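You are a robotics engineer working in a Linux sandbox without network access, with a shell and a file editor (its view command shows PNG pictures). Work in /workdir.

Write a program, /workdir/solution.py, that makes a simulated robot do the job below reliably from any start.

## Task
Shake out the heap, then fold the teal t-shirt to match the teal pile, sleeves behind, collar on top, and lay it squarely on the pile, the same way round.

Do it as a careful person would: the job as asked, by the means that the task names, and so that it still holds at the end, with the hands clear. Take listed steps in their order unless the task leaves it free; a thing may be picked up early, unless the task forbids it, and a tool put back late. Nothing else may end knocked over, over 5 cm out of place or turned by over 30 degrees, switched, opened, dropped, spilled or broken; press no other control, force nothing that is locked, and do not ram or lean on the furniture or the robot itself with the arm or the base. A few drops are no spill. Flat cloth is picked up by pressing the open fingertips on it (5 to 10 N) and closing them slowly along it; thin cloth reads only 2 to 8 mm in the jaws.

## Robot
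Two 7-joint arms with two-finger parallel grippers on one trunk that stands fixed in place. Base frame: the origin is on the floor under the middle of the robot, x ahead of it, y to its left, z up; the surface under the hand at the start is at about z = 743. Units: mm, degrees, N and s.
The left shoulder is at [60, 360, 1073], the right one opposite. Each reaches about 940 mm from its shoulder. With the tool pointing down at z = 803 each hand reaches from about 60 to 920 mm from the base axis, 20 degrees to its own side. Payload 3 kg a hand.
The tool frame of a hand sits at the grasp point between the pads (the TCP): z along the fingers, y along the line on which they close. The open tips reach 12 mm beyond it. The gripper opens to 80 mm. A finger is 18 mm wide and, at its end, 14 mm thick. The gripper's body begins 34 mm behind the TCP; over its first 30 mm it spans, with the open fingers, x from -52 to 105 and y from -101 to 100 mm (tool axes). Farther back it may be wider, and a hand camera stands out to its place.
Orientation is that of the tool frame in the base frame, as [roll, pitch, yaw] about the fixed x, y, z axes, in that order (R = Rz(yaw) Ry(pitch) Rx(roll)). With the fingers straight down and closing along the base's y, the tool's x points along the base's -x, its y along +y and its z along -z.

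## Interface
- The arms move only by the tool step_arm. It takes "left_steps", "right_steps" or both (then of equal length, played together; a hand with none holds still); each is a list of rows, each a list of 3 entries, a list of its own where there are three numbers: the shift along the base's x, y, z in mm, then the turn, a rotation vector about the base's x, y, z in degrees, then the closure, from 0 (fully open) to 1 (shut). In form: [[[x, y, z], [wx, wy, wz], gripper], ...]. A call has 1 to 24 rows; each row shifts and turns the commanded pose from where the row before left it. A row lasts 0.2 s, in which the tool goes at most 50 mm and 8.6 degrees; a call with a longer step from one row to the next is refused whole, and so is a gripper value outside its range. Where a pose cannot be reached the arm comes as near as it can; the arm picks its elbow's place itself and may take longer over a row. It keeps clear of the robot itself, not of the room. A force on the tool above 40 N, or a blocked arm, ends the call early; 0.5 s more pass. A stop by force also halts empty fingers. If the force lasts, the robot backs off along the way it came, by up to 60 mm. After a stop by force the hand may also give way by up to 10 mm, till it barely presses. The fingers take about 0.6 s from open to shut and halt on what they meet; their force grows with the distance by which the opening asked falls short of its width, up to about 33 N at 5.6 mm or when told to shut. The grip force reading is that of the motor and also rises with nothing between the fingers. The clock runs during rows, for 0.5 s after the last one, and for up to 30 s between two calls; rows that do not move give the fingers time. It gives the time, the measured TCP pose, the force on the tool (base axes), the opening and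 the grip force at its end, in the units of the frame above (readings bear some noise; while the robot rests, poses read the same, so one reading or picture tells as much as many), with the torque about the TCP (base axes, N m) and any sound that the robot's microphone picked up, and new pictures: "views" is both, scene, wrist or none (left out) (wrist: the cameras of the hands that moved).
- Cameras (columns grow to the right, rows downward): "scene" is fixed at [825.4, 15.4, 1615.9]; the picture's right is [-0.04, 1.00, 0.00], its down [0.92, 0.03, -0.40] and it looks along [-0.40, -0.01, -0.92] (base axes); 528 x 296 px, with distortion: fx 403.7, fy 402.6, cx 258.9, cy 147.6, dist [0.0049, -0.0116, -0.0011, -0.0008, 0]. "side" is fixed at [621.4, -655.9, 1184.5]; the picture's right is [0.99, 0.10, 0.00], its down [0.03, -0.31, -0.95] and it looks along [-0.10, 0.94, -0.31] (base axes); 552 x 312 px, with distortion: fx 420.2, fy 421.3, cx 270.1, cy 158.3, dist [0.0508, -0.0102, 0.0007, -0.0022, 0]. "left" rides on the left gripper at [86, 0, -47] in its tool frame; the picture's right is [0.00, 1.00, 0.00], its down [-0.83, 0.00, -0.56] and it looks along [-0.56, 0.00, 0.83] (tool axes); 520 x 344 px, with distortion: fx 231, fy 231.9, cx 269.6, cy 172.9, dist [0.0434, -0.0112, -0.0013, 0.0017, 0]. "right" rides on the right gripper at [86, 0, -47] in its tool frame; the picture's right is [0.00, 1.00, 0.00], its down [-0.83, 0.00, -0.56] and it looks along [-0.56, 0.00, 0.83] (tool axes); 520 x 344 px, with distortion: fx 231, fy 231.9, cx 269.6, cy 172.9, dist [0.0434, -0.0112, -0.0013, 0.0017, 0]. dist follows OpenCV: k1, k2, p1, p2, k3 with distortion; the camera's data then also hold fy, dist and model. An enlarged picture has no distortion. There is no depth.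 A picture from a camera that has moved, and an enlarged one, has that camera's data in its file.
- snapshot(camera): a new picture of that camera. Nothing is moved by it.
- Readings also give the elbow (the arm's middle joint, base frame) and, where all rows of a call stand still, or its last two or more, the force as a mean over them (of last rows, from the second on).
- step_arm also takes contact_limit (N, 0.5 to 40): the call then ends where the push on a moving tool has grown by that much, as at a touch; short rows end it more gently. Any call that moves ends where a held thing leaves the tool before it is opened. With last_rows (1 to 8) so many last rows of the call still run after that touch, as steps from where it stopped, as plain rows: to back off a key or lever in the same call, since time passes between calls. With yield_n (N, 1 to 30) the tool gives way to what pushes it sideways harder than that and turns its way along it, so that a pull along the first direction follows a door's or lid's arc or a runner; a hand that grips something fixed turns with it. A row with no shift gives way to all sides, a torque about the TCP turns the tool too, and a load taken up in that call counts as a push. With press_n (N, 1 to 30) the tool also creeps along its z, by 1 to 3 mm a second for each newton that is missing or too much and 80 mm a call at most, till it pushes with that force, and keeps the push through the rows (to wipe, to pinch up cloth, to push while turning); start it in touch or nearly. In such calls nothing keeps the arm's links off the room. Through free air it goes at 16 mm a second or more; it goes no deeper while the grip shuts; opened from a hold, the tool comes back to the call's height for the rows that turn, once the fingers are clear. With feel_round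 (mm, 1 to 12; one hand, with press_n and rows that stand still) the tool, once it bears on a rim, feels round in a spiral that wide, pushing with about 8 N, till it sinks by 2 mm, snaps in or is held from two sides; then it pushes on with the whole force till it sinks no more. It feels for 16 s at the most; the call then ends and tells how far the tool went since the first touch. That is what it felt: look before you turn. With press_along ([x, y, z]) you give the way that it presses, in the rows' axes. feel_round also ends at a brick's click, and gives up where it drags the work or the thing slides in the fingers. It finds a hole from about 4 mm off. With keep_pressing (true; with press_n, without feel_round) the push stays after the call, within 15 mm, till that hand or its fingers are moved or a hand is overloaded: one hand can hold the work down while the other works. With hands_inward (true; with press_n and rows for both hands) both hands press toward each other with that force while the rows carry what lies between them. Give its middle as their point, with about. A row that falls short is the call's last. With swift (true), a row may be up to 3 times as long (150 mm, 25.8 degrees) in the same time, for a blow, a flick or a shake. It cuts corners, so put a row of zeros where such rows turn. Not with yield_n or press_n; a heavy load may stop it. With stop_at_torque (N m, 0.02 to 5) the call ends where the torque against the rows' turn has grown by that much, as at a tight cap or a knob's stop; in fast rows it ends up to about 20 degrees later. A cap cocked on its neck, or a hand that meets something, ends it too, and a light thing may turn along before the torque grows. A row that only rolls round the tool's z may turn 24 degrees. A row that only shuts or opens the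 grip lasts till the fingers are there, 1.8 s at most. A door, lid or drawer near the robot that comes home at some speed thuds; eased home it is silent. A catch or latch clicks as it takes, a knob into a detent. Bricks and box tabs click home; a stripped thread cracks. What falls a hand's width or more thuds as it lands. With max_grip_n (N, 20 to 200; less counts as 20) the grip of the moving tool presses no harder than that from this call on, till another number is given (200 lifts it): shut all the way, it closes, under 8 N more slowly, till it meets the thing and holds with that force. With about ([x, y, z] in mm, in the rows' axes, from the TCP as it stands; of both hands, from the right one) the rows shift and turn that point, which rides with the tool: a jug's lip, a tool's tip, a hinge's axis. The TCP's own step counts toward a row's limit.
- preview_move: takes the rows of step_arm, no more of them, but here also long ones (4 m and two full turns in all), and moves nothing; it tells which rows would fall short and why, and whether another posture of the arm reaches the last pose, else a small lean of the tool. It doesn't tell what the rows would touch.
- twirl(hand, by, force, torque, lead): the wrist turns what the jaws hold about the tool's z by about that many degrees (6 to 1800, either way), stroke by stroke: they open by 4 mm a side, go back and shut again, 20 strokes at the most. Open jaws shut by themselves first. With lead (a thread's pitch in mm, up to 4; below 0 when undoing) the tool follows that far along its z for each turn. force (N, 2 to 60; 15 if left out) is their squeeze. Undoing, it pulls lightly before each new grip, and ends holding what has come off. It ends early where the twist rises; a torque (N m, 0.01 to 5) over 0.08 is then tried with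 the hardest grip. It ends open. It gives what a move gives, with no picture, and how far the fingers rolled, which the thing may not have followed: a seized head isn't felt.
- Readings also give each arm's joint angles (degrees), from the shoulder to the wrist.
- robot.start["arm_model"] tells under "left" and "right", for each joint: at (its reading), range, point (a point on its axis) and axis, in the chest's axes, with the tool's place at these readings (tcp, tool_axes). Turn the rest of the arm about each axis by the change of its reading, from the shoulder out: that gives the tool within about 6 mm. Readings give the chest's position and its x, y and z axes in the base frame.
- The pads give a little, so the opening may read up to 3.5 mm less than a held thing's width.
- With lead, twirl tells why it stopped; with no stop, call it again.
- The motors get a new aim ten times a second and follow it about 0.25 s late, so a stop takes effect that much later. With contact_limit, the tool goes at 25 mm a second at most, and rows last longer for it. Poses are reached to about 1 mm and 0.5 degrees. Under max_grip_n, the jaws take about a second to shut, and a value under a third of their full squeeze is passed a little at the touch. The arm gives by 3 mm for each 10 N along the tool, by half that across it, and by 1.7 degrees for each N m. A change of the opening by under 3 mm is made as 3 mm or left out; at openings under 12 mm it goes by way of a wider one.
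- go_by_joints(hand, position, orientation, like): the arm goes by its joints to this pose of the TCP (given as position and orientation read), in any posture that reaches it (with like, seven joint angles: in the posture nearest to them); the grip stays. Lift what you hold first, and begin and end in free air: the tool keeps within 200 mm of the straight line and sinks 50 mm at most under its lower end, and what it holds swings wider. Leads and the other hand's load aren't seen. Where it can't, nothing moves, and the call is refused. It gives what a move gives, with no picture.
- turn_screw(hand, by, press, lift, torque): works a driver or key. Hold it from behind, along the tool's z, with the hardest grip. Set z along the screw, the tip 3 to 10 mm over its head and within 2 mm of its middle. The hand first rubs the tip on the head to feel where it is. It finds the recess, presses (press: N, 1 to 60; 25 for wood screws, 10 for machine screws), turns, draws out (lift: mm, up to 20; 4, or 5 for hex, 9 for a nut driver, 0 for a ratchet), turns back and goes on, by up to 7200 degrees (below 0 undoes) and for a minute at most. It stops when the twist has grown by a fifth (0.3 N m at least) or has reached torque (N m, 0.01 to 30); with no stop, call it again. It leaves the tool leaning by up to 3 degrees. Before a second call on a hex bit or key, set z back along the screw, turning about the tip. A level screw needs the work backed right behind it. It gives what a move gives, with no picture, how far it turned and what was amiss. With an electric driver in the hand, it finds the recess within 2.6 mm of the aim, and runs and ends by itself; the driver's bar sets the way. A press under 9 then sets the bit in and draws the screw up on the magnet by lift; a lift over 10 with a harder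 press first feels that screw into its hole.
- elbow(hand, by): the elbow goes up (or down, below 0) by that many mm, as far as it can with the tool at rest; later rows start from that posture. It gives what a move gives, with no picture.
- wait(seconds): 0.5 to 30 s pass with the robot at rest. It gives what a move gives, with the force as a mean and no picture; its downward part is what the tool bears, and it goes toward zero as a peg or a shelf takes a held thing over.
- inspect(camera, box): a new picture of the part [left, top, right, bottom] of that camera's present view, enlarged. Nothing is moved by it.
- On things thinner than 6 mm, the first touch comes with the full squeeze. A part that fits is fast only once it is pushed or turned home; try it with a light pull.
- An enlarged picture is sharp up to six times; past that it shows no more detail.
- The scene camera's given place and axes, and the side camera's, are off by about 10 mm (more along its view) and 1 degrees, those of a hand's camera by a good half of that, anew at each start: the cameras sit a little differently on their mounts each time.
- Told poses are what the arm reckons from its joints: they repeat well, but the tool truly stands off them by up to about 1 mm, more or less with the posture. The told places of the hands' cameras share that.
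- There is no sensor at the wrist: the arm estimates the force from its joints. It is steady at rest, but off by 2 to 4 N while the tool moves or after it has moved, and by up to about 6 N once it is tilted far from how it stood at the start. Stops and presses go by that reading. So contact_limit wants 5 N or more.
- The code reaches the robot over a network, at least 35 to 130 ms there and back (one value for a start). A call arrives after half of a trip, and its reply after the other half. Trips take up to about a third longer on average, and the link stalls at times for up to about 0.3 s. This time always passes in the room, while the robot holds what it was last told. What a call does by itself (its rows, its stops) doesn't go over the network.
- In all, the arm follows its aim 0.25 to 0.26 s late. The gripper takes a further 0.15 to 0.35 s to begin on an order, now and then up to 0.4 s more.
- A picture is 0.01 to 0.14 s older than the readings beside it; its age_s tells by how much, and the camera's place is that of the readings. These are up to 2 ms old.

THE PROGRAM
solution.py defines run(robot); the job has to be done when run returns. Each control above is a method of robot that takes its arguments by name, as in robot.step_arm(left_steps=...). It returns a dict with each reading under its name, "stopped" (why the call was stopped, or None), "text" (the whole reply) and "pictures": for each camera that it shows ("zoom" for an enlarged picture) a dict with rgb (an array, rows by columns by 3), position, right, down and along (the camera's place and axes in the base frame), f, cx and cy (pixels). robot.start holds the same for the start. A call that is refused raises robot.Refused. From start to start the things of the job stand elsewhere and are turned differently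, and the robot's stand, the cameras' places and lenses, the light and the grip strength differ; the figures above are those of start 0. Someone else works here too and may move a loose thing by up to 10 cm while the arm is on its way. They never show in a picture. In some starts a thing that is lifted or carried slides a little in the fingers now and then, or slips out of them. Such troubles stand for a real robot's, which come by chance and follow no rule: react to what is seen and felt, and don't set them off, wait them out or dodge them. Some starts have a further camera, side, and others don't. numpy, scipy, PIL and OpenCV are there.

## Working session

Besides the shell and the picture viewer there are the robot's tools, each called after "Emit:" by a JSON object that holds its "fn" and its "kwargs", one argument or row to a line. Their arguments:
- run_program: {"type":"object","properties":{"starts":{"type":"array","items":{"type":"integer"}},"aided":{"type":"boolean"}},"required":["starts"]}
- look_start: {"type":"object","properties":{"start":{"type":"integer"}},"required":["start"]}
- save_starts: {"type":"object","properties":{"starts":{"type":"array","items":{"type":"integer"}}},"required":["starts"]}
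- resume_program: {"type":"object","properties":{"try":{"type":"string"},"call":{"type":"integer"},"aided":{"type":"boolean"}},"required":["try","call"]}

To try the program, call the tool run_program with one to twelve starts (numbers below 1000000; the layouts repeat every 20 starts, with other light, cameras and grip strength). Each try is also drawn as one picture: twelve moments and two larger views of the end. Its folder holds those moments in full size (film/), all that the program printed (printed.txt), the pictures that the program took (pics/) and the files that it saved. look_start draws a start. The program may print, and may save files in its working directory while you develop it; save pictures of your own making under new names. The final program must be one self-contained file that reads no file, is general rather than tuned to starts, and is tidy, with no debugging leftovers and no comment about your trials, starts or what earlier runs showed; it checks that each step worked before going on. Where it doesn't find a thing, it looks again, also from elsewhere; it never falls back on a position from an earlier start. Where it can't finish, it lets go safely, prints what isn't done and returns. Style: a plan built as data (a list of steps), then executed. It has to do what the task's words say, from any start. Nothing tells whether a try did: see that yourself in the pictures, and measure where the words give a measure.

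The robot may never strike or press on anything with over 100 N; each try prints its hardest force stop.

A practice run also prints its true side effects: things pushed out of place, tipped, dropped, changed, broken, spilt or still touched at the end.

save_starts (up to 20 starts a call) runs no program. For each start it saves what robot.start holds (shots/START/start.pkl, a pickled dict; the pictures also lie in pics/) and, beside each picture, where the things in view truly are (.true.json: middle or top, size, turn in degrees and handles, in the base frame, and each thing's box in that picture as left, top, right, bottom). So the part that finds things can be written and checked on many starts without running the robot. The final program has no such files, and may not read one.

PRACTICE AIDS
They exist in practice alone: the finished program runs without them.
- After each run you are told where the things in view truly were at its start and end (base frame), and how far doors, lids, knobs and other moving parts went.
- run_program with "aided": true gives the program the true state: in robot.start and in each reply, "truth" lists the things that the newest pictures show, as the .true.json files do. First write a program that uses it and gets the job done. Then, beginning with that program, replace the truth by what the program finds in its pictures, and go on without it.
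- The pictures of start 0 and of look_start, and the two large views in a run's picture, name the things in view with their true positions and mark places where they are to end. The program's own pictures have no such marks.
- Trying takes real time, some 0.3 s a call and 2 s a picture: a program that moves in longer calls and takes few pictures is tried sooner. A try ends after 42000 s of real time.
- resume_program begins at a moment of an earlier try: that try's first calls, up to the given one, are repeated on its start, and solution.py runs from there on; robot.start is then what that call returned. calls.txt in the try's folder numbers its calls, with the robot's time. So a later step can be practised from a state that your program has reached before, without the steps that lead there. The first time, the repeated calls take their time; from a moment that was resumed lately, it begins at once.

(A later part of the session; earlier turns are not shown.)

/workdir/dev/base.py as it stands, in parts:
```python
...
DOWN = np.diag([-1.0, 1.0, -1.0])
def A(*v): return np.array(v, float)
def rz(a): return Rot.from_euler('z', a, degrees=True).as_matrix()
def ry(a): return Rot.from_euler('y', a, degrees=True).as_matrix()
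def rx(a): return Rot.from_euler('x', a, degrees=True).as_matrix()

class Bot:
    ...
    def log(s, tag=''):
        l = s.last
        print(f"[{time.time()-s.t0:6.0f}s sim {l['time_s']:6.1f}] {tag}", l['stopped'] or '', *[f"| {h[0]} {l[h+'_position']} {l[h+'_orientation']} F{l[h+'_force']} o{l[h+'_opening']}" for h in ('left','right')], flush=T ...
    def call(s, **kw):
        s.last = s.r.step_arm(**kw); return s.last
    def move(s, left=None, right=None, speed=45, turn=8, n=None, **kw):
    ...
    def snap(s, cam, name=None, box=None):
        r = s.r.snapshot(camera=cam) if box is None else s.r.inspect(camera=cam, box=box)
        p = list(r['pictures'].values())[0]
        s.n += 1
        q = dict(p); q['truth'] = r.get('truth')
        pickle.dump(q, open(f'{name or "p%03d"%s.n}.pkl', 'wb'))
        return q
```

Emit:
{"fn": "run_program", "kwargs": {
  "starts": [0],
  "aided": true
}}

```text
start 0: the program ran to its end; ended at 18 s after 12 calls; force stops 0; side effects: tee is still touched; picture: runs/002_start0/film.png
truly, at the start (base frame, mm): teal t-shirt middle [673.0, 22.0, 775.0], its own corners (two of the hem, then the upper outer ends) [[594.0, 17.0, 744.0], [666.0, 27.0, 744.0], [722.0, -76.0, 744.0], [618.0, 99.0, 744.0]], the middle of its top edge [757.0, 1.0, 748.0], 20% lying open; folded teal t-shirt middle [617.0, 334.0, 771.0], turned -65.0 degrees; folded teal t-shirt middle [624.0, 340.0, 750.0], turned -68.0 degrees
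truly, at the end (base frame, mm): teal t-shirt middle [602.0, -42.0, 1284.0], its own corners (two of the hem, then the upper outer ends) [[543.0, -76.0, 1205.0], [581.0, -44.0, 1267.0], [672.0, -95.0, 1224.0], [544.0, -11.0, 1118.0]], the middle of its top edge [693.0, -40.0, 1254.0], 13% lying open; folded teal t-shirt middle [617.0, 334.0, 771.0], turned -65.0 degrees; folded teal t-shirt middle [624.0, 340.0, 750.0], turned -68.0 degrees
180.0] F[1.0, -1.3, -1.4] o80.0
[    14s sim    2.1] snap  | l [560.6, 199.8, 1249.5] [-180.0, -24.8, -179.9] F[0.4, 0.5, -1.3] o80.0 | r [560.2, -250.5, 1250.1] [179.8, -25.0, -180.0] F[1.0, -1.3, -1.4] o80.0
[    16s sim    2.1] zoom  | l [560.6, 199.8, 1249.5] [-180.0, -24.8, -179.9] F[0.4, 0.5, -1.3] o80.0 | r [560.2, -250.5, 1250.1] [179.8, -25.0, -180.0] F[1.0, -1.3, -1.4] o80.0
{'position': array([ 501.8,  199.5, 1329.5]), 'right': array([-0.001 ,  1.    , -0.0011]), 'down': array([0.9865, 0.0011, 0.1642]), 'along': array([ 1.642e-01, -9.000e-04, -9.865e-01]), 'f': 467.6, 'cx': 279.4, 'cy': 174.8, 'age_s': 0.032, 'rgb': (347, 520, 3), 'truth': [{'name': 'teal t-shirt', 'centre': [673.0, 22.0, 775.0], 'corners': [[572.0, 74.0, 746.0], [721.0, -95.0, 752.0], [769.0, -31.0, 768.0], [603.0, 122.0, 747.0]], 'top_z': 854.0, 'own_corners': [[594.0, 17.0, 744.0], [666.0, 27.0, 744.0], [722.0, -76.0, 744.0], [618.0, 99.0, 744.0]], 'lies_open': 0.2, 'neck': [757.0, 1.0, 748.0]}]}
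[    24s sim    5.3] above  | l [448.4, 350.4, 1100.4] [179.9, -0.2, 179.8] F[1.0, 0.2, 0.0] o80.0 | r [673.0, 23.1, 900.4] [-179.6, -0.2, 179.9] F[0.0, -1.7, -0.5] o80.0
[    99s sim    7.1] in  | l [448.5, 349.9, 1100.5] [179.9, -0.3, 179.8] F[0.4, 0.2, -0.2] o80.0 | r [673.4, 21.7, 789.9] [-179.7, -0.1, 179.9] F[-0.3, -1.2, 0.5] o80.0
[   410s sim   10.3] shut  | l [448.6, 349.8, 1100.2] [179.9, -0.3, 179.8] F[0.5, 0.2, -0.1] o80.0 | r [673.7, 21.7, 789.9] [-179.9, 0.0, 179.9] F[-1.1, -1.0, 0.5] o11.8
[   730s sim   13.9] lift  | l [448.5, 349.9, 1100.3] [179.9, -0.3, 179.8] F[0.9, 0.1, 0.1] o80.0 | r [605.7, -43.0, 1337.7] [-180.0, 0.0, 180.0] F[-0.3, -2.1, -0.5] o11.8
[{'name': 'teal t-shirt', 'centre': [602.0, -41.0, 1283.0], 'corners': [[493.0, -18.0, 1188.0], [508.0, -59.0, 1254.0], [684.0, -102.0, 1228.0], [688.0, -15.0, 1288.0]], 'top_z': 1370.0, 'own_corners': [[543.0, -74.0, 1204.0], [581.0, -44.0, 1267.0], [672.0, -94.0, 1223.0], [544.0, -11.0, 1118.0]], 'lies_open': 0.13, 'neck': [693.0, -39.0, 1253.0]}, {'name': 'folded teal t-shirt', 'centre': [617.0, 334.0, 771.0], 'size': [189.0, 229.0, 21.0], 'yaw': -65.0, 'tilt': 0, 'foot_top_z': [761.0, 782.0]}, {'name': 'folded teal t-shirt', 'centre': [624.0, 340.0, 750.0], 'size': [189.0, 229.0, 21.0], 'yaw': -68.0, 'tilt': 0, 'foot_top_z': [738.0, 762.0]}]
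[  1102s sim   13.9] wait  | l [448.5, 349.9, 1100.3] [179.9, -0.3, 179.8] F[0.9, 0.1, 0.1] o80.0 | r [605.7, -43.0, 1337.7] [-180.0, 0.0, 180.0] F[-0.3, -2.1, -0.5] o11.8
```

```bash
cd /workdir; ls -R runs | head -60; cat runs/002_start0/calls.txt; head -c 3000 runs/002_start0/printed.txt
```

```text
runs:
002_start0

runs/002_start0:
a_left.pkl
a_right.pkl
a_zoom.pkl
b_left.pkl
b_scene.pkl
b_side.pkl
calls.txt
film
film.png
pics
printed.txt
solution.py

runs/002_start0/film:
00_0s.png
01_0s.png
02_5s.png
03_5s.png
04_5s.png
05_14s.png
06_14s.png
07_14s.png
08_14s.png
09_14s.png
10_18s.png
11_18s.png

runs/002_start0/pics:
000_left.json
000_left.png
000_right.json
000_right.png
000_scene.json
000_scene.png
000_side.json
000_side.png
002_left.json
002_left.png
003_right.json
003_right.png
004_zoom.json
004_zoom.png
011_side.json
011_side.png
012_left.json
012_left.png
013_scene.json
013_scene.png
1 2.1 s step_arm
2 2.2 s snapshot
3 2.3 s snapshot
4 2.4 s inspect
5 5.3 s step_arm
6 7.1 s step_arm
7 10.3 s step_arm
8 13.9 s step_arm
9 13.9 s snapshot
10 14.0 s snapshot
11 14.1 s snapshot
12 17.7 s wait
[     0s sim    0.0] start  | l [451.0, 258.6, 1008.8] [180.0, 0.0, -180.0] F[0.0, 0.0, 0.0] o80.0 | r [493.0, -214.3, 1101.8] [180.0, 0.0, -180.0] F[0.0, 0.0, 0.0] o80.0
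[{'name': 'teal t-shirt', 'centre': [673.0, 22.0, 775.0], 'corners': [[572.0, 74.0, 746.0], [721.0, -95.0, 752.0], [769.0, -31.0, 768.0], [603.0, 122.0, 747.0]], 'top_z': 854.0, 'own_corners': [[594.0, 17.0, 744.0], [666.0, 27.0, 744.0], [722.0, -76.0, 744.0], [618.0, 99.0, 744.0]], 'lies_open': 0.2, 'neck': [757.0, 1.0, 748.0]}, {'name': 'folded teal t-shirt', 'centre': [617.0, 334.0, 771.0], 'size': [189.0, 229.0, 21.0], 'yaw': -65.0, 'tilt': 0, 'foot_top_z': [761.0, 782.0]}, {'name': 'folded teal t-shirt', 'centre': [624.0, 340.0, 750.0], 'size': [189.0, 229.0, 21.0], 'yaw': -68.0, 'tilt': 0, 'foot_top_z': [738.0, 762.0]}]
[    11s sim    2.1] high  | l [560.6, 199.8, 1249.5] [-180.0, -24.8, -179.9] F[0.4, 0.5, -1.3] o80.0 | r [560.2, -250.5, 1250.1] [179.8, -25.0, -180.0] F[1.0, -1.3, -1.4] o80.0
time_s: 2.1
left_position: [560.6, 199.8, 1249.5]
left_orientation: [-180.0, -24.8, -179.9]
left_force: [0.4, 0.5, -1.3]
left_moment: [-0.02, 0.38, -0.05]
left_opening: 80.0
left_gripper_force: 0.0
left_joint angles: [8.5, 13.0, 7.6, 72.9, 5.7, 117.9, 17.9]
left_elbow: [208.1, 327.1, 1362.9]
right_position: [560.2, -250.5, 1250.1]
right_orientation: [179.8, -25.0, -180.0]
right_force: [1.0, -1.3, -1.4]
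right_moment: [0.12, 0.09, -0.14]
right_opening: 80.0
right_gripper_force: 0.0
right_joint angles: [6.5, 10.6, 4.2, 76.0, 4.5, 117.9, 12.1]
right_elbow: [196.9, -338.1, 1369.0]
left joints allow a turn about the tool's z of: [230.0, -100.0]
right joints allow a turn about the tool's z of: [110.0, -220.0]
chest position: [0.3, 0.0, 1073.1]
chest axes: [[1.0, -0.0001, -0.0002], [0.0001, 1.0, 0.0], [0.0002, 0.0, 1.0]]
[    13s sim    2.1] snap  | l [560.6, 199.8, 1249.5] [-180.0, -24.8, -179.9] F[0.4, 0.5, -1.3] o80.0 | r [560.2, -250.5, 1250.1] [179.8, -25.0, -180.0] F[1.0, -1.3, -1.4] o80.0
[    14s sim    2.1] snap  | l [560.6, 199.8, 1249.5] [-180.0, -24.8, -179.9] F[0.4, 0.5, -1.3] o80.0 | r [560.2, -250.5, 1250.1] [179.8, -25.0, -180.0] F[1.0, -1.3, -1.4] o80.0
[    16s sim    2.1] zoom  | l [560.6, 199.8, 1249.5] [-180.0, -24.8, -179.9] F[0.4, 0.5, -1.3] o80.0 | r [560.2, -250.5, 1250.1] [179.8, -25.0, -180.0] F[1.0, -1.3, -1.4] o80.0
{'position': array([ 501.8,  199.5, 1329.5]), 'right': array([-0.001 ,  1.    , -0.0011]), 'down': array([0.9865, 0.0011, 0.1642]), 'along': array([ 1.642e-01, -9.000e-04, -9.865e-01]), 'f': 467.6, 'cx': 279.4, 'cy': 174.8, 'age_s': 0.032, 'rgb': (347, 520, 3), 'truth': [{'name': 'teal t-shirt', 'centre': [673.0, 22.0, 775.0], 'corners': [[572.0, 74.0, 746.0], [721.0, -95.0, 752.0], [769.0, -31.0, 768.0], [603.0, 122.0, 747.0]], 'top_z': 854.0, 'own_corners': [[594.0, 17.0, 744.0], [666.0, 27.0, 744.0], [722.0, -76.0, 744.0], [618.0, 99.0, 744.0]], 'lies_open': 0.2, 'neck': [757.0, 1.0, 748.0]}]}
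[    24s sim    5.3] above  | l [448.4, 350.4, 1100.4]
```

View /workdir/runs/002_start0/film.png

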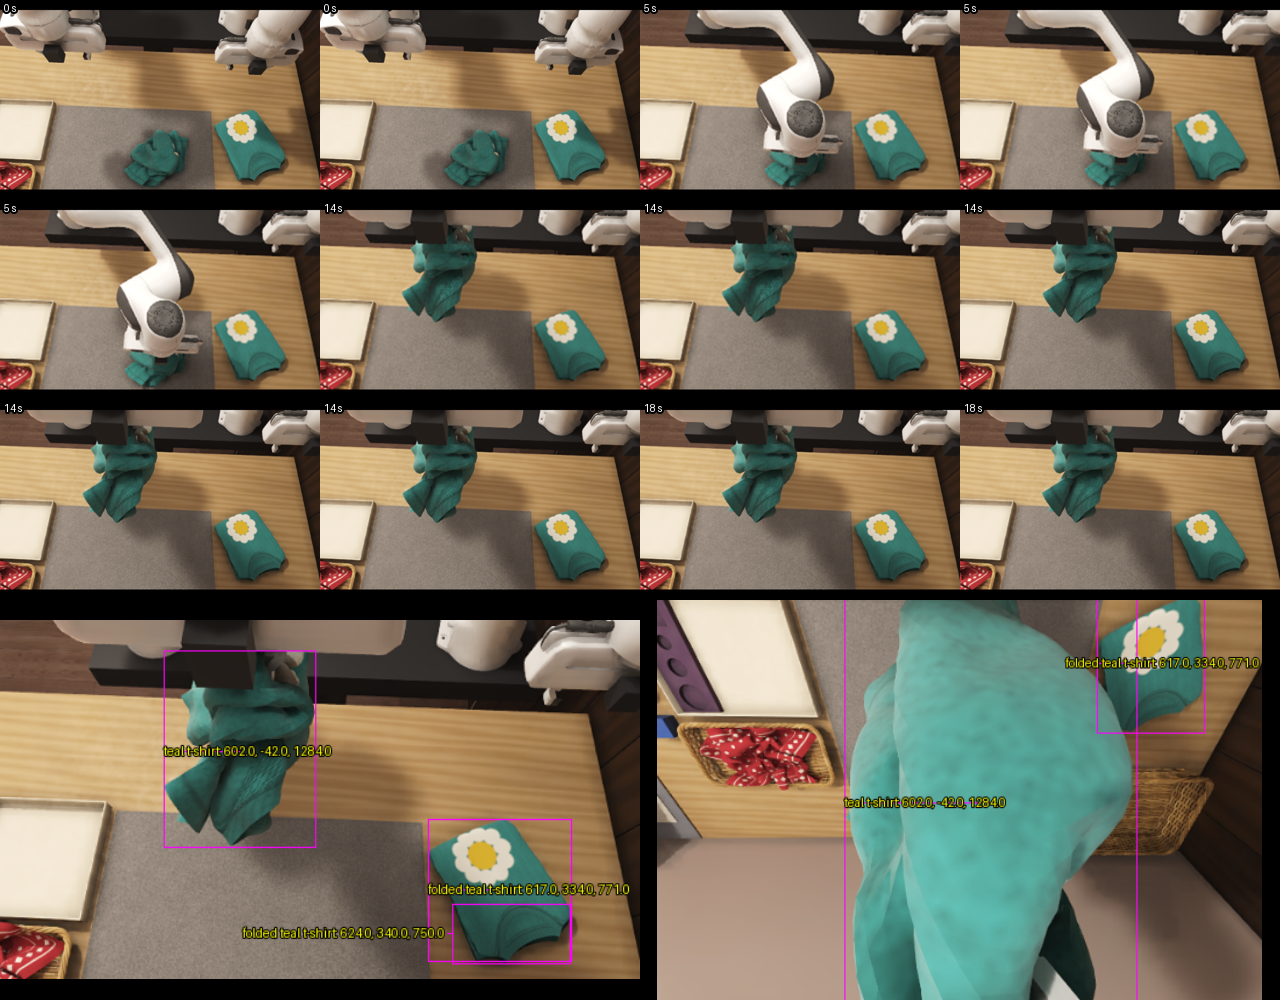

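```bash
cd /workdir; python3 -c "
import cv2,numpy as np
d='runs/002_start0/pics/'
ims=[cv2.resize(cv2.imread(d+f),(780,516)) for f in ['002_left.png','003_right.png','004_zoom.png','011_side.png']]
cv2.imwrite('v/t.png',np.vstack([np.hstack(ims[:2]),np.hstack(ims[2:])]))
"
```

```text
(no output)
```

View /workdir/v/t.png

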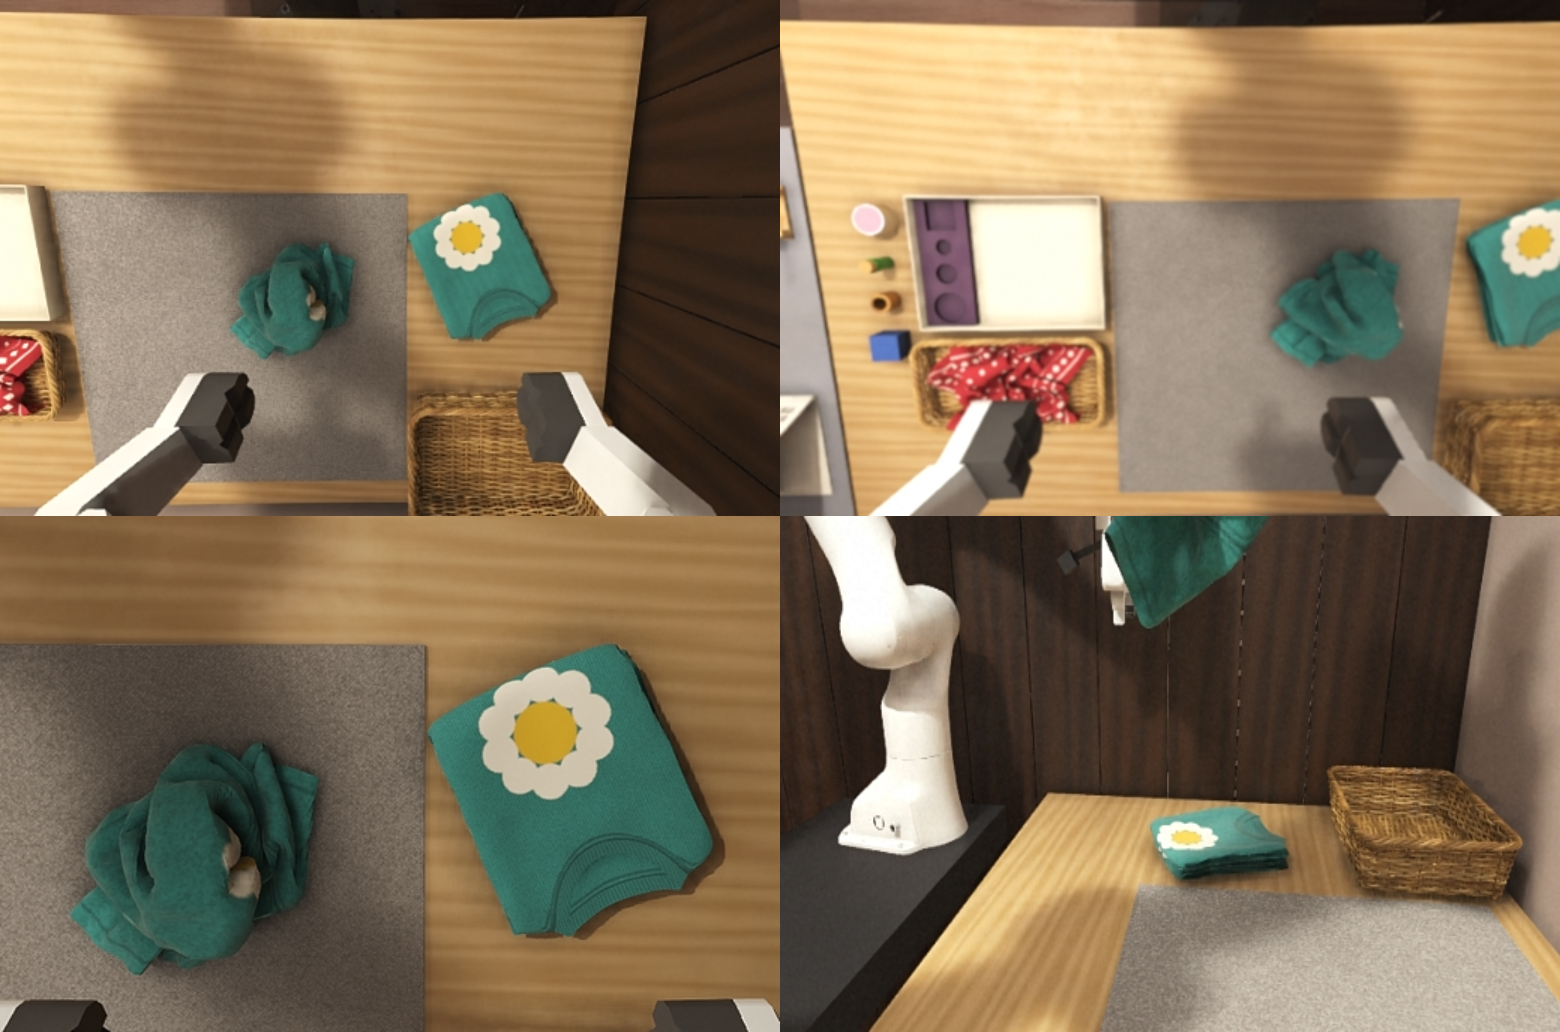

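```bash
cd /workdir; cat > dev/e2.py <<'E'
def run(robot):
    print('wall', time.time())
    b = Bot(robot); b.log('start')
    views = [((640,60,1250,0,25),(640,-300,1250,0,25)),
             ((560,330,1080,0,25),(520,-150,1080,0,10)),
             ((600,250,1150,-70,25),(600,-300,1150,70,25)),
             ((600,230,1150,60,25),(600,-260,1150,-60,25))]
    for i,(l,r) in enumerate(views):
        b.move(left=(A(*l[:3]), rz(l[3])@ry(l[4])@DOWN), right=(A(*r[:3]), rz(r[3])@ry(r[4])@DOWN)); b.log('view')
        for h in ('left','right'):
            q=b.snap(h,f'v{i}_{h}')
            if i==0:
                c=np.array([t for t in q['truth'] if t['name']=='teal t-shirt'][0]['centre'])-q['position']
                u=q['cx']+q['f']*(c@q['right'])/(c@q['along']); v=q['cy']+q['f']*(c@q['down'])/(c@q['along'])
                b.snap(h,f'z{i}_{h}',[int(u-90),int(v-70),int(u+90),int(v+70)])
        pickle.dump({k:v for k,v in b.last.items() if k!='pictures'},open(f'r{i}.pkl','wb'))
    b.move(left=(A(380,150,800),rz(0)@DOWN,0.5), right=(A(560,-290,800),DOWN,0.5)); b.log('low')
    b.move(left=(A(380,150,765),), right=(A(560,-290,768),)); b.log('lower')
    b.move(left=(A(380,150,745),), right=(A(560,-290,745),), speed=5, contact_limit=6); b.log('touch')
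    b.call(left_steps=[[[0,0,0],[0,0,0],0.5]]*3, right_steps=[[[0,0,0],[0,0,0],0.5]]*3, press_n=7); b.log('press'); print(b.last['text'])
    rows=[[[0,0,0],[0,0,0],c] for c in (0.6,0.7,0.8,0.9,1.0)]
    b.call(left_steps=rows,right_steps=rows,press_n=7); b.log('close'); print(b.last['text'])
    b.move(left=(A(380,150,790),None,0.5), right=(A(560,-290,790),None,0.5)); b.log('up')
    rows=[[[0,0,-30],[0,0,0],0.5]]+[[[0,0,0],[0,0,0],0.5]]*3+[[[0,0,0],[0,0,0],c] for c in (0.6,0.7,0.8,0.9,1.0)]
    b.call(left_steps=rows,right_steps=rows,press_n=7); b.log('down+close')
    b.move(left=(A(380,150,790),None,0.5), right=(A(560,-290,790),None,0.5)); b.log('up')
    rows=[[[0,0,0],[0,0,0],1.0]]
    b.call(left_steps=rows,right_steps=rows); b.log('shut in air, one row')
    rows=[[[0,0,0],[0,0,0],0.5]]
    b.call(left_steps=rows,right_steps=rows); b.log('open in air, one row')
    rows=[[[0,0,0.5],[0,0,0],c] for c in (0.6,0.7,0.8,0.9,1.0)]
    b.call(left_steps=rows,right_steps=rows); b.log('shut in air, creeping')
    b.move(left=(A(450,200,1200),None,0.5), right=(A(450,-200,1200),None,0.5),speed=140,swift=True); b.log('swift')
    for sep in (260,220,190,160,130,100):
      for name,Rl,Rr in (('camout',rz(-90)@DOWN,rz(90)@DOWN),('camout tilt',rx(-20)@rz(-90)@DOWN,rx(20)@rz(90)@DOWN),('plain tilt',rx(-20)@DOWN,rx(20)@DOWN)):
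        if sep in (190,130):
            b.move(left=(A(550,sep/2,1000),Rl),right=(A(550,-sep/2,1000),Rr)); b.log(f'{name} {sep}')
            if sep==190: b.snap('side'); b.snap('scene')
            print(b.last['text'][-500:])
            b.move(left=(A(550,200,1000),),right=(A(550,-200,1000),))
    print('wall', time.time())
E
cat dev/base.py dev/e2.py > solution.py
```

```text
(no output)
```

Emit:
{"fn": "run_program", "kwargs": {
  "starts": [0,1,2,3,4,5,7,9,12,13,17,18],
  "aided": true
}}

```text
start 0: the program ran to its end; ended at 58 s after 44 calls; force stops 3, the hardest at 40 N; side effects: none; picture: runs/003_start0/film.png
truly, at the start (base frame, mm): teal t-shirt middle [673.0, 22.0, 775.0], its own corners (two of the hem, then the upper outer ends) [[594.0, 17.0, 744.0], [666.0, 27.0, 744.0], [722.0, -76.0, 744.0], [618.0, 99.0, 744.0]], the middle of its top edge [757.0, 1.0, 748.0], 20% lying open; folded teal t-shirt middle [617.0, 334.0, 771.0], turned -65.0 degrees; folded teal t-shirt middle [624.0, 340.0, 750.0], turned -68.0 degrees
truly, at the end (base frame, mm): teal t-shirt middle [673.0, 22.0, 775.0], its own corners (two of the hem, then the upper outer ends) [[594.0, 17.0, 744.0], [666.0, 27.0, 744.0], [722.0, -76.0, 744.0], [618.0, 99.0, 744.0]], the middle of its top edge [757.0, 1.0, 748.0], 20% lying open; folded teal t-shirt middle [617.0, 334.0, 771.0], turned -65.0 degrees; folded teal t-shirt middle [624.0, 340.0, 750.0], turned -68.0 degrees
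, -0.3, -0.12]
right_opening: 39.9
right_gripper_force: 0.0
right_joint angles: [20.8, 3.4, 4.1, 128.2, 27.0, 42.8, 5.9]
right_elbow: [151.9, -319.0, 1384.1]
left joints allow a turn about the tool's z of: [210.0, -110.0]
right joints allow a turn about the tool's z of: [110.0, -210.0]
chest position: [0.0, -0.1, 1073.1]
chest axes: [[1.0, 0.0, 0.0], [0.0, 1.0, 0.0001], [0.0, -0.0001, 1.0]]
stops so far: 3, the hardest at 40 N
[   158s sim   49.7] camout 130  | l [550.8, 64.7, 999.2] [179.8, 0.1, 90.5] F[-0.7, -0.3, -0.4] o39.9 | r [549.7, -64.5, 1000.2] [-179.8, -0.1, -90.1] F[0.0, -1.2, -1.5] o39.9
8, -0.1, -90.1]
right_force: [0.0, -1.2, -1.5]
right_moment: [0.24, -0.15, 0.06]
right_opening: 39.9
right_gripper_force: 0.1
right_joint angles: [23.0, 8.5, 8.4, 118.8, -1.8, 52.7, -57.5]
right_elbow: [172.1, -298.9, 1373.8]
left joints allow a turn about the tool's z of: [190.0, 0.0]
right joints allow a turn about the tool's z of: [60.0, -150.0]
chest position: [0.1, 0.1, 1073.1]
chest axes: [[1.0, 0.0, -0.0001], [0.0, 1.0, -0.0001], [0.0001, 0.0001, 1.0]]
stops so far: 3, the hardest at 40 N
[   166s sim   52.8] camout tilt 130  | l [550.0, 64.2, 1000.1] [-179.9, 19.9, 90.1] F[-0.5, -0.4, -0.6] o39.9 | r [549.9, -64.6, 1000.0] [180.0, 19.9, -89.7] F[-0.4, -3.4, 1.6] o39.9
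80.0, 19.9, -89.7]
right_force: [-0.4, -3.4, 1.6]
right_moment: [0.38, -0.06, -0.1]
right_opening: 39.9
right_gripper_force: 0.1
right_joint angles: [19.3, 5.4, 8.6, 125.8, 25.3, 42.3, -80.5]
right_elbow: [160.8, -312.0, 1380.0]
left joints allow a turn about the tool's z of: [180.0, -190.0]
right joints allow a turn about the tool's z of: [200.0, -130.0]
chest position: [0.1, 0.0, 1073.1]
chest axes: [[1.0, 0.0, -0.0001], [0.0, 1.0, 0.0], [0.0001, 0.0, 1.0]]
stops so far: 3, the hardest at 40 N
[   177s sim   57.1] plain tilt 130  | l [555.1, 74.0, 999.4] [-156.4, 0.1, -179.3] F[-3.2, 29.3, 0.9] o39.9 | r [554.0, -75.7, 1000.1] [157.0, -0.5, 178.8] F[2.7, -32.5, 0.3] o39.9
178.8]
right_force: [2.7, -32.5, 0.3]
right_moment: [2.36, 0.06, 0.11]
right_opening: 39.9
right_gripper_force: 0.0
right_joint angles: [18.2, 5.0, 7.9, 126.6, 30.5, 42.2, 5.6]
right_elbow: [159.9, -315.0, 1381.0]
left joints allow a turn about the tool's z of: [270.0, -100.0]
right joints allow a turn about the tool's z of: [110.0, -220.0]
chest position: [-0.1, 0.1, 1073.1]
chest axes: [[1.0, -0.0001, 0.0001], [0.0001, 1.0, -0.0001], [-0.0001, 0.0001, 1.0]]
stops so far: 3, the hardest at 40 N
wall 1798436547.854466

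start 1: the program ran to its end; ended at 55 s after 44 calls; force stops 2, the hardest at 40 N; side effects: none; picture: runs/003_start1/film.png
truly, at the start (base frame, mm): teal t-shirt middle [673.0, -27.0, 775.0], its own corners (two of the hem, then the upper outer ends) [[594.0, -32.0, 744.0], [666.0, -23.0, 744.0], [722.0, -126.0, 744.0], [618.0, 49.0, 744.0]], the middle of its top edge [757.0, -49.0, 748.0], 20% lying open; folded teal t-shirt middle [609.0, 280.0, 771.0], turned -95.0 degrees; folded teal t-shirt middle [619.0, 278.0, 750.0], turned -98.0 degrees; wicker basket middle [945.0, 343.0, 785.0], turned -90.0 degrees; gift tray middle [592.0, -577.0, 755.0], turned -90.0 degrees
truly, at the end (base frame, mm): teal t-shirt middle [673.0, -27.0, 775.0], its own corners (two of the hem, then the upper outer ends) [[594.0, -32.0, 744.0], [666.0, -23.0, 744.0], [722.0, -126.0, 744.0], [618.0, 49.0, 744.0]], the middle of its top edge [757.0, -49.0, 748.0], 20% lying open; folded teal t-shirt middle [609.0, 280.0, 771.0], turned -95.0 degrees; folded teal t-shirt middle [619.0, 278.0, 750.0], turned -98.0 degrees
.25, 0.01]
right_opening: 40.0
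right_gripper_force: 0.0
right_joint angles: [20.5, 3.4, 4.3, 128.1, 27.2, 43.0, 5.9]
right_elbow: [152.0, -319.0, 1383.9]
left joints allow a turn about the tool's z of: [210.0, -110.0]
right joints allow a turn about the tool's z of: [110.0, -210.0]
chest position: [0.0, 0.1, 1073.1]
chest axes: [[1.0, 0.0, 0.0001], [0.0, 1.0, -0.0001], [-0.0001, 0.0001, 1.0]]
stops so far: 2, the hardest at 40 N
[   145s sim   46.6] camout 130  | l [550.5, 64.3, 1000.9] [-179.9, -0.1, 90.2] F[0.2, 3.5, -0.7] o40.0 | r [550.6, -64.6, 1000.2] [-179.4, 0.1, -89.8] F[-0.2, 0.4, -0.9] o40.0
: [-179.4, 0.1, -89.8]
right_force: [-0.2, 0.4, -0.9]
right_moment: [0.03, -0.02, 0.04]
right_opening: 40.0
right_gripper_force: 0.1
right_joint angles: [22.6, 8.4, 8.8, 119.0, -1.9, 52.1, -57.8]
right_elbow: [172.0, -300.0, 1374.1]
left joints allow a turn about the tool's z of: [190.0, 0.0]
right joints allow a turn about the tool's z of: [20.0, -150.0]
chest position: [0.2, 0.0, 1073.1]
chest axes: [[1.0, 0.0, -0.0001], [0.0, 1.0, 0.0], [0.0001, 0.0, 1.0]]
stops so far: 2, the hardest at 40 N
[   152s sim   49.5] camout tilt 130  | l [550.2, 63.5, 1000.2] [179.8, 19.7, 90.1] F[0.9, 1.2, -1.9] o40.0 | r [550.7, -64.9, 999.2] [179.8, 19.6, -90.2] F[0.1, 1.0, -0.8] o40.0
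.6, -90.2]
right_force: [0.1, 1.0, -0.8]
right_moment: [-0.09, -0.15, -0.03]
right_opening: 40.0
right_gripper_force: 0.0
right_joint angles: [19.0, 5.5, 8.8, 125.6, 24.9, 42.4, -79.7]
right_elbow: [161.0, -311.9, 1380.1]
left joints allow a turn about the tool's z of: [180.0, -190.0]
right joints allow a turn about the tool's z of: [200.0, -130.0]
chest position: [0.2, 0.1, 1073.1]
chest axes: [[1.0, 0.0, -0.0001], [0.0, 1.0, -0.0001], [0.0001, 0.0001, 1.0]]
stops so far: 2, the hardest at 40 N
[   161s sim   53.8] plain tilt 130  | l [555.1, 74.4, 1000.0] [-156.4, -0.1, -179.4] F[-0.8, 29.2, 1.4] o40.0 | r [553.5, -75.7, 1001.4] [157.1, 0.0, 178.9] F[0.9, -26.4, -0.8] o40.0
tation: [157.1, 0.0, 178.9]
right_force: [0.9, -26.4, -0.8]
right_moment: [1.8, -0.1, -0.36]
right_opening: 40.0
right_gripper_force: 0.1
right_joint angles: [18.0, 4.6, 8.3, 126.9, 30.2, 41.7, 5.6]
right_elbow: [158.0, -316.2, 1381.0]
left joints allow a turn about the tool's z of: [270.0, -100.0]
right joints allow a turn about the tool's z of: [110.0, -220.0]
chest position: [0.1, 0.0, 1073.1]
chest axes: [[1.0, 0.0, 0.0], [0.0, 1.0, 0.0], [0.0, 0.0, 1.0]]
stops so far: 2, the hardest at 40 N
wall 1798436531.0871272

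start 2: the program ran to its end; ended at 60 s after 44 calls; force stops 2, the hardest at 40 N; side effects: none; picture: runs/003_start2/film.png
truly, at the start (base frame, mm): teal t-shirt middle [671.0, -50.0, 778.0], its own corners (two of the hem, then the upper outer ends) [[663.0, -93.0, 744.0], [643.0, -43.0, 745.0], [660.0, 66.0, 744.0], [728.0, -89.0, 744.0]], the middle of its top edge [671.0, -20.0, 800.0], 18% lying open; folded teal t-shirt middle [647.0, 292.0, 771.0], turned -66.0 degrees; folded teal t-shirt middle [654.0, 298.0, 750.0], turned -68.0 degrees
truly, at the end (base frame, mm): teal t-shirt middle [671.0, -50.0, 778.0], its own corners (two of the hem, then the upper outer ends) [[663.0, -93.0, 744.0], [643.0, -43.0, 745.0], [660.0, 66.0, 744.0], [728.0, -89.0, 744.0]], the middle of its top edge [671.0, -20.0, 800.0], 18% lying open; folded teal t-shirt middle [647.0, 292.0, 771.0], turned -66.0 degrees; folded teal t-shirt middle [654.0, 298.0, 750.0], turned -68.0 degrees
 [0.14, 0.09, 0.1]
right_opening: 40.1
right_gripper_force: 0.1
right_joint angles: [21.2, 3.5, 3.6, 127.7, 26.6, 43.7, 6.2]
right_elbow: [152.9, -318.0, 1383.0]
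left joints allow a turn about the tool's z of: [210.0, -110.0]
right joints allow a turn about the tool's z of: [110.0, -210.0]
chest position: [0.2, 0.2, 1072.7]
chest axes: [[1.0, 0.0, -0.0001], [0.0, 1.0, 0.0], [0.0001, 0.0, 1.0]]
stops so far: 2, the hardest at 40 N
[   139s sim   51.4] camout 130  | l [550.0, 64.0, 999.9] [179.9, 0.0, 90.0] F[-0.5, 1.1, -1.5] o40.1 | r [549.9, -64.2, 1000.8] [180.0, 0.0, -90.2] F[0.7, -1.1, 0.2] o40.1
80.0, 0.0, -90.2]
right_force: [0.7, -1.1, 0.2]
right_moment: [0.12, 0.0, 0.05]
right_opening: 40.1
right_gripper_force: 0.0
right_joint angles: [23.3, 8.6, 8.0, 118.6, -1.5, 53.0, -57.6]
right_elbow: [173.0, -298.9, 1373.0]
left joints allow a turn about the tool's z of: [190.0, 0.0]
right joints allow a turn about the tool's z of: [60.0, -150.0]
chest position: [-0.0, 0.3, 1072.7]
chest axes: [[1.0, 0.0, 0.0001], [0.0, 1.0, -0.0001], [-0.0001, 0.0001, 1.0]]
stops so far: 2, the hardest at 40 N
[   146s sim   54.2] camout tilt 130  | l [550.4, 64.3, 1001.2] [-179.9, 20.0, 90.2] F[-1.0, -0.7, 1.5] o40.1 | r [550.3, -64.1, 1000.7] [180.0, 19.9, -89.9] F[1.8, 0.2, -0.7] o40.1
tion: [180.0, 19.9, -89.9]
right_force: [1.8, 0.2, -0.7]
right_moment: [-0.06, 0.24, 0.16]
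right_opening: 40.1
right_gripper_force: 0.1
right_joint angles: [19.7, 5.4, 8.2, 125.6, 25.3, 42.3, -80.2]
right_elbow: [161.0, -311.0, 1380.2]
left joints allow a turn about the tool's z of: [180.0, -190.0]
right joints allow a turn about the tool's z of: [200.0, -130.0]
chest position: [0.1, 0.2, 1072.7]
chest axes: [[1.0, 0.0, 0.0], [0.0, 1.0, 0.0], [0.0, 0.0, 1.0]]
stops so far: 2, the hardest at 40 N
[   154s sim   58.6] plain tilt 130  | l [555.6, 74.7, 1001.0] [-156.9, 0.0, -179.5] F[-3.4, 26.5, 0.9] o40.1 | r [555.0, -75.9, 1000.3] [156.8, -0.7, 178.9] F[3.1, -26.3, -2.2] o40.1
156.8, -0.7, 178.9]
right_force: [3.1, -26.3, -2.2]
right_moment: [1.91, 0.16, -0.22]
right_opening: 40.1
right_gripper_force: 0.0
right_joint angles: [18.5, 5.1, 7.5, 126.3, 30.8, 42.5, 5.2]
right_elbow: [161.0, -314.9, 1380.1]
left joints allow a turn about the tool's z of: [270.0, -100.0]
right joints allow a turn about the tool's z of: [110.0, -220.0]
chest position: [0.1, 0.4, 1072.7]
chest axes: [[1.0, 0.0, 0.0], [0.0, 1.0, -0.0002], [0.0, 0.0002, 1.0]]
stops so far: 2, the hardest at 40 N
wall 1798436574.3073115

start 3: the program ran to its end; ended at 54 s after 44 calls; force stops 3, the hardest at 40 N; side effects: none; picture: runs/003_start3/film.png
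truly, at the start (base frame, mm): teal t-shirt middle [673.0, -28.0, 775.0], its own corners (two of the hem, then the upper outer ends) [[594.0, -33.0, 744.0], [666.0, -23.0, 744.0], [722.0, -126.0, 744.0], [618.0, 49.0, 744.0]], the middle of its top edge [757.0, -49.0, 748.0], 20% lying open; folded teal t-shirt middle [591.0, 284.0, 771.0], turned -99.0 degrees; folded teal t-shirt middle [601.0, 281.0, 750.0], turned -101.0 degrees
truly, at the end (base frame, mm): teal t-shirt middle [673.0, -28.0, 775.0], its own corners (two of the hem, then the upper outer ends) [[594.0, -33.0, 744.0], [666.0, -23.0, 744.0], [722.0, -126.0, 744.0], [618.0, 49.0, 744.0]], the middle of its top edge [757.0, -49.0, 748.0], 20% lying open; folded teal t-shirt middle [591.0, 284.0, 771.0], turned -99.0 degrees; folded teal t-shirt middle [601.0, 281.0, 750.0], turned -101.0 degrees
[0.14, 0.02, 0.04]
right_opening: 40.0
right_gripper_force: 0.1
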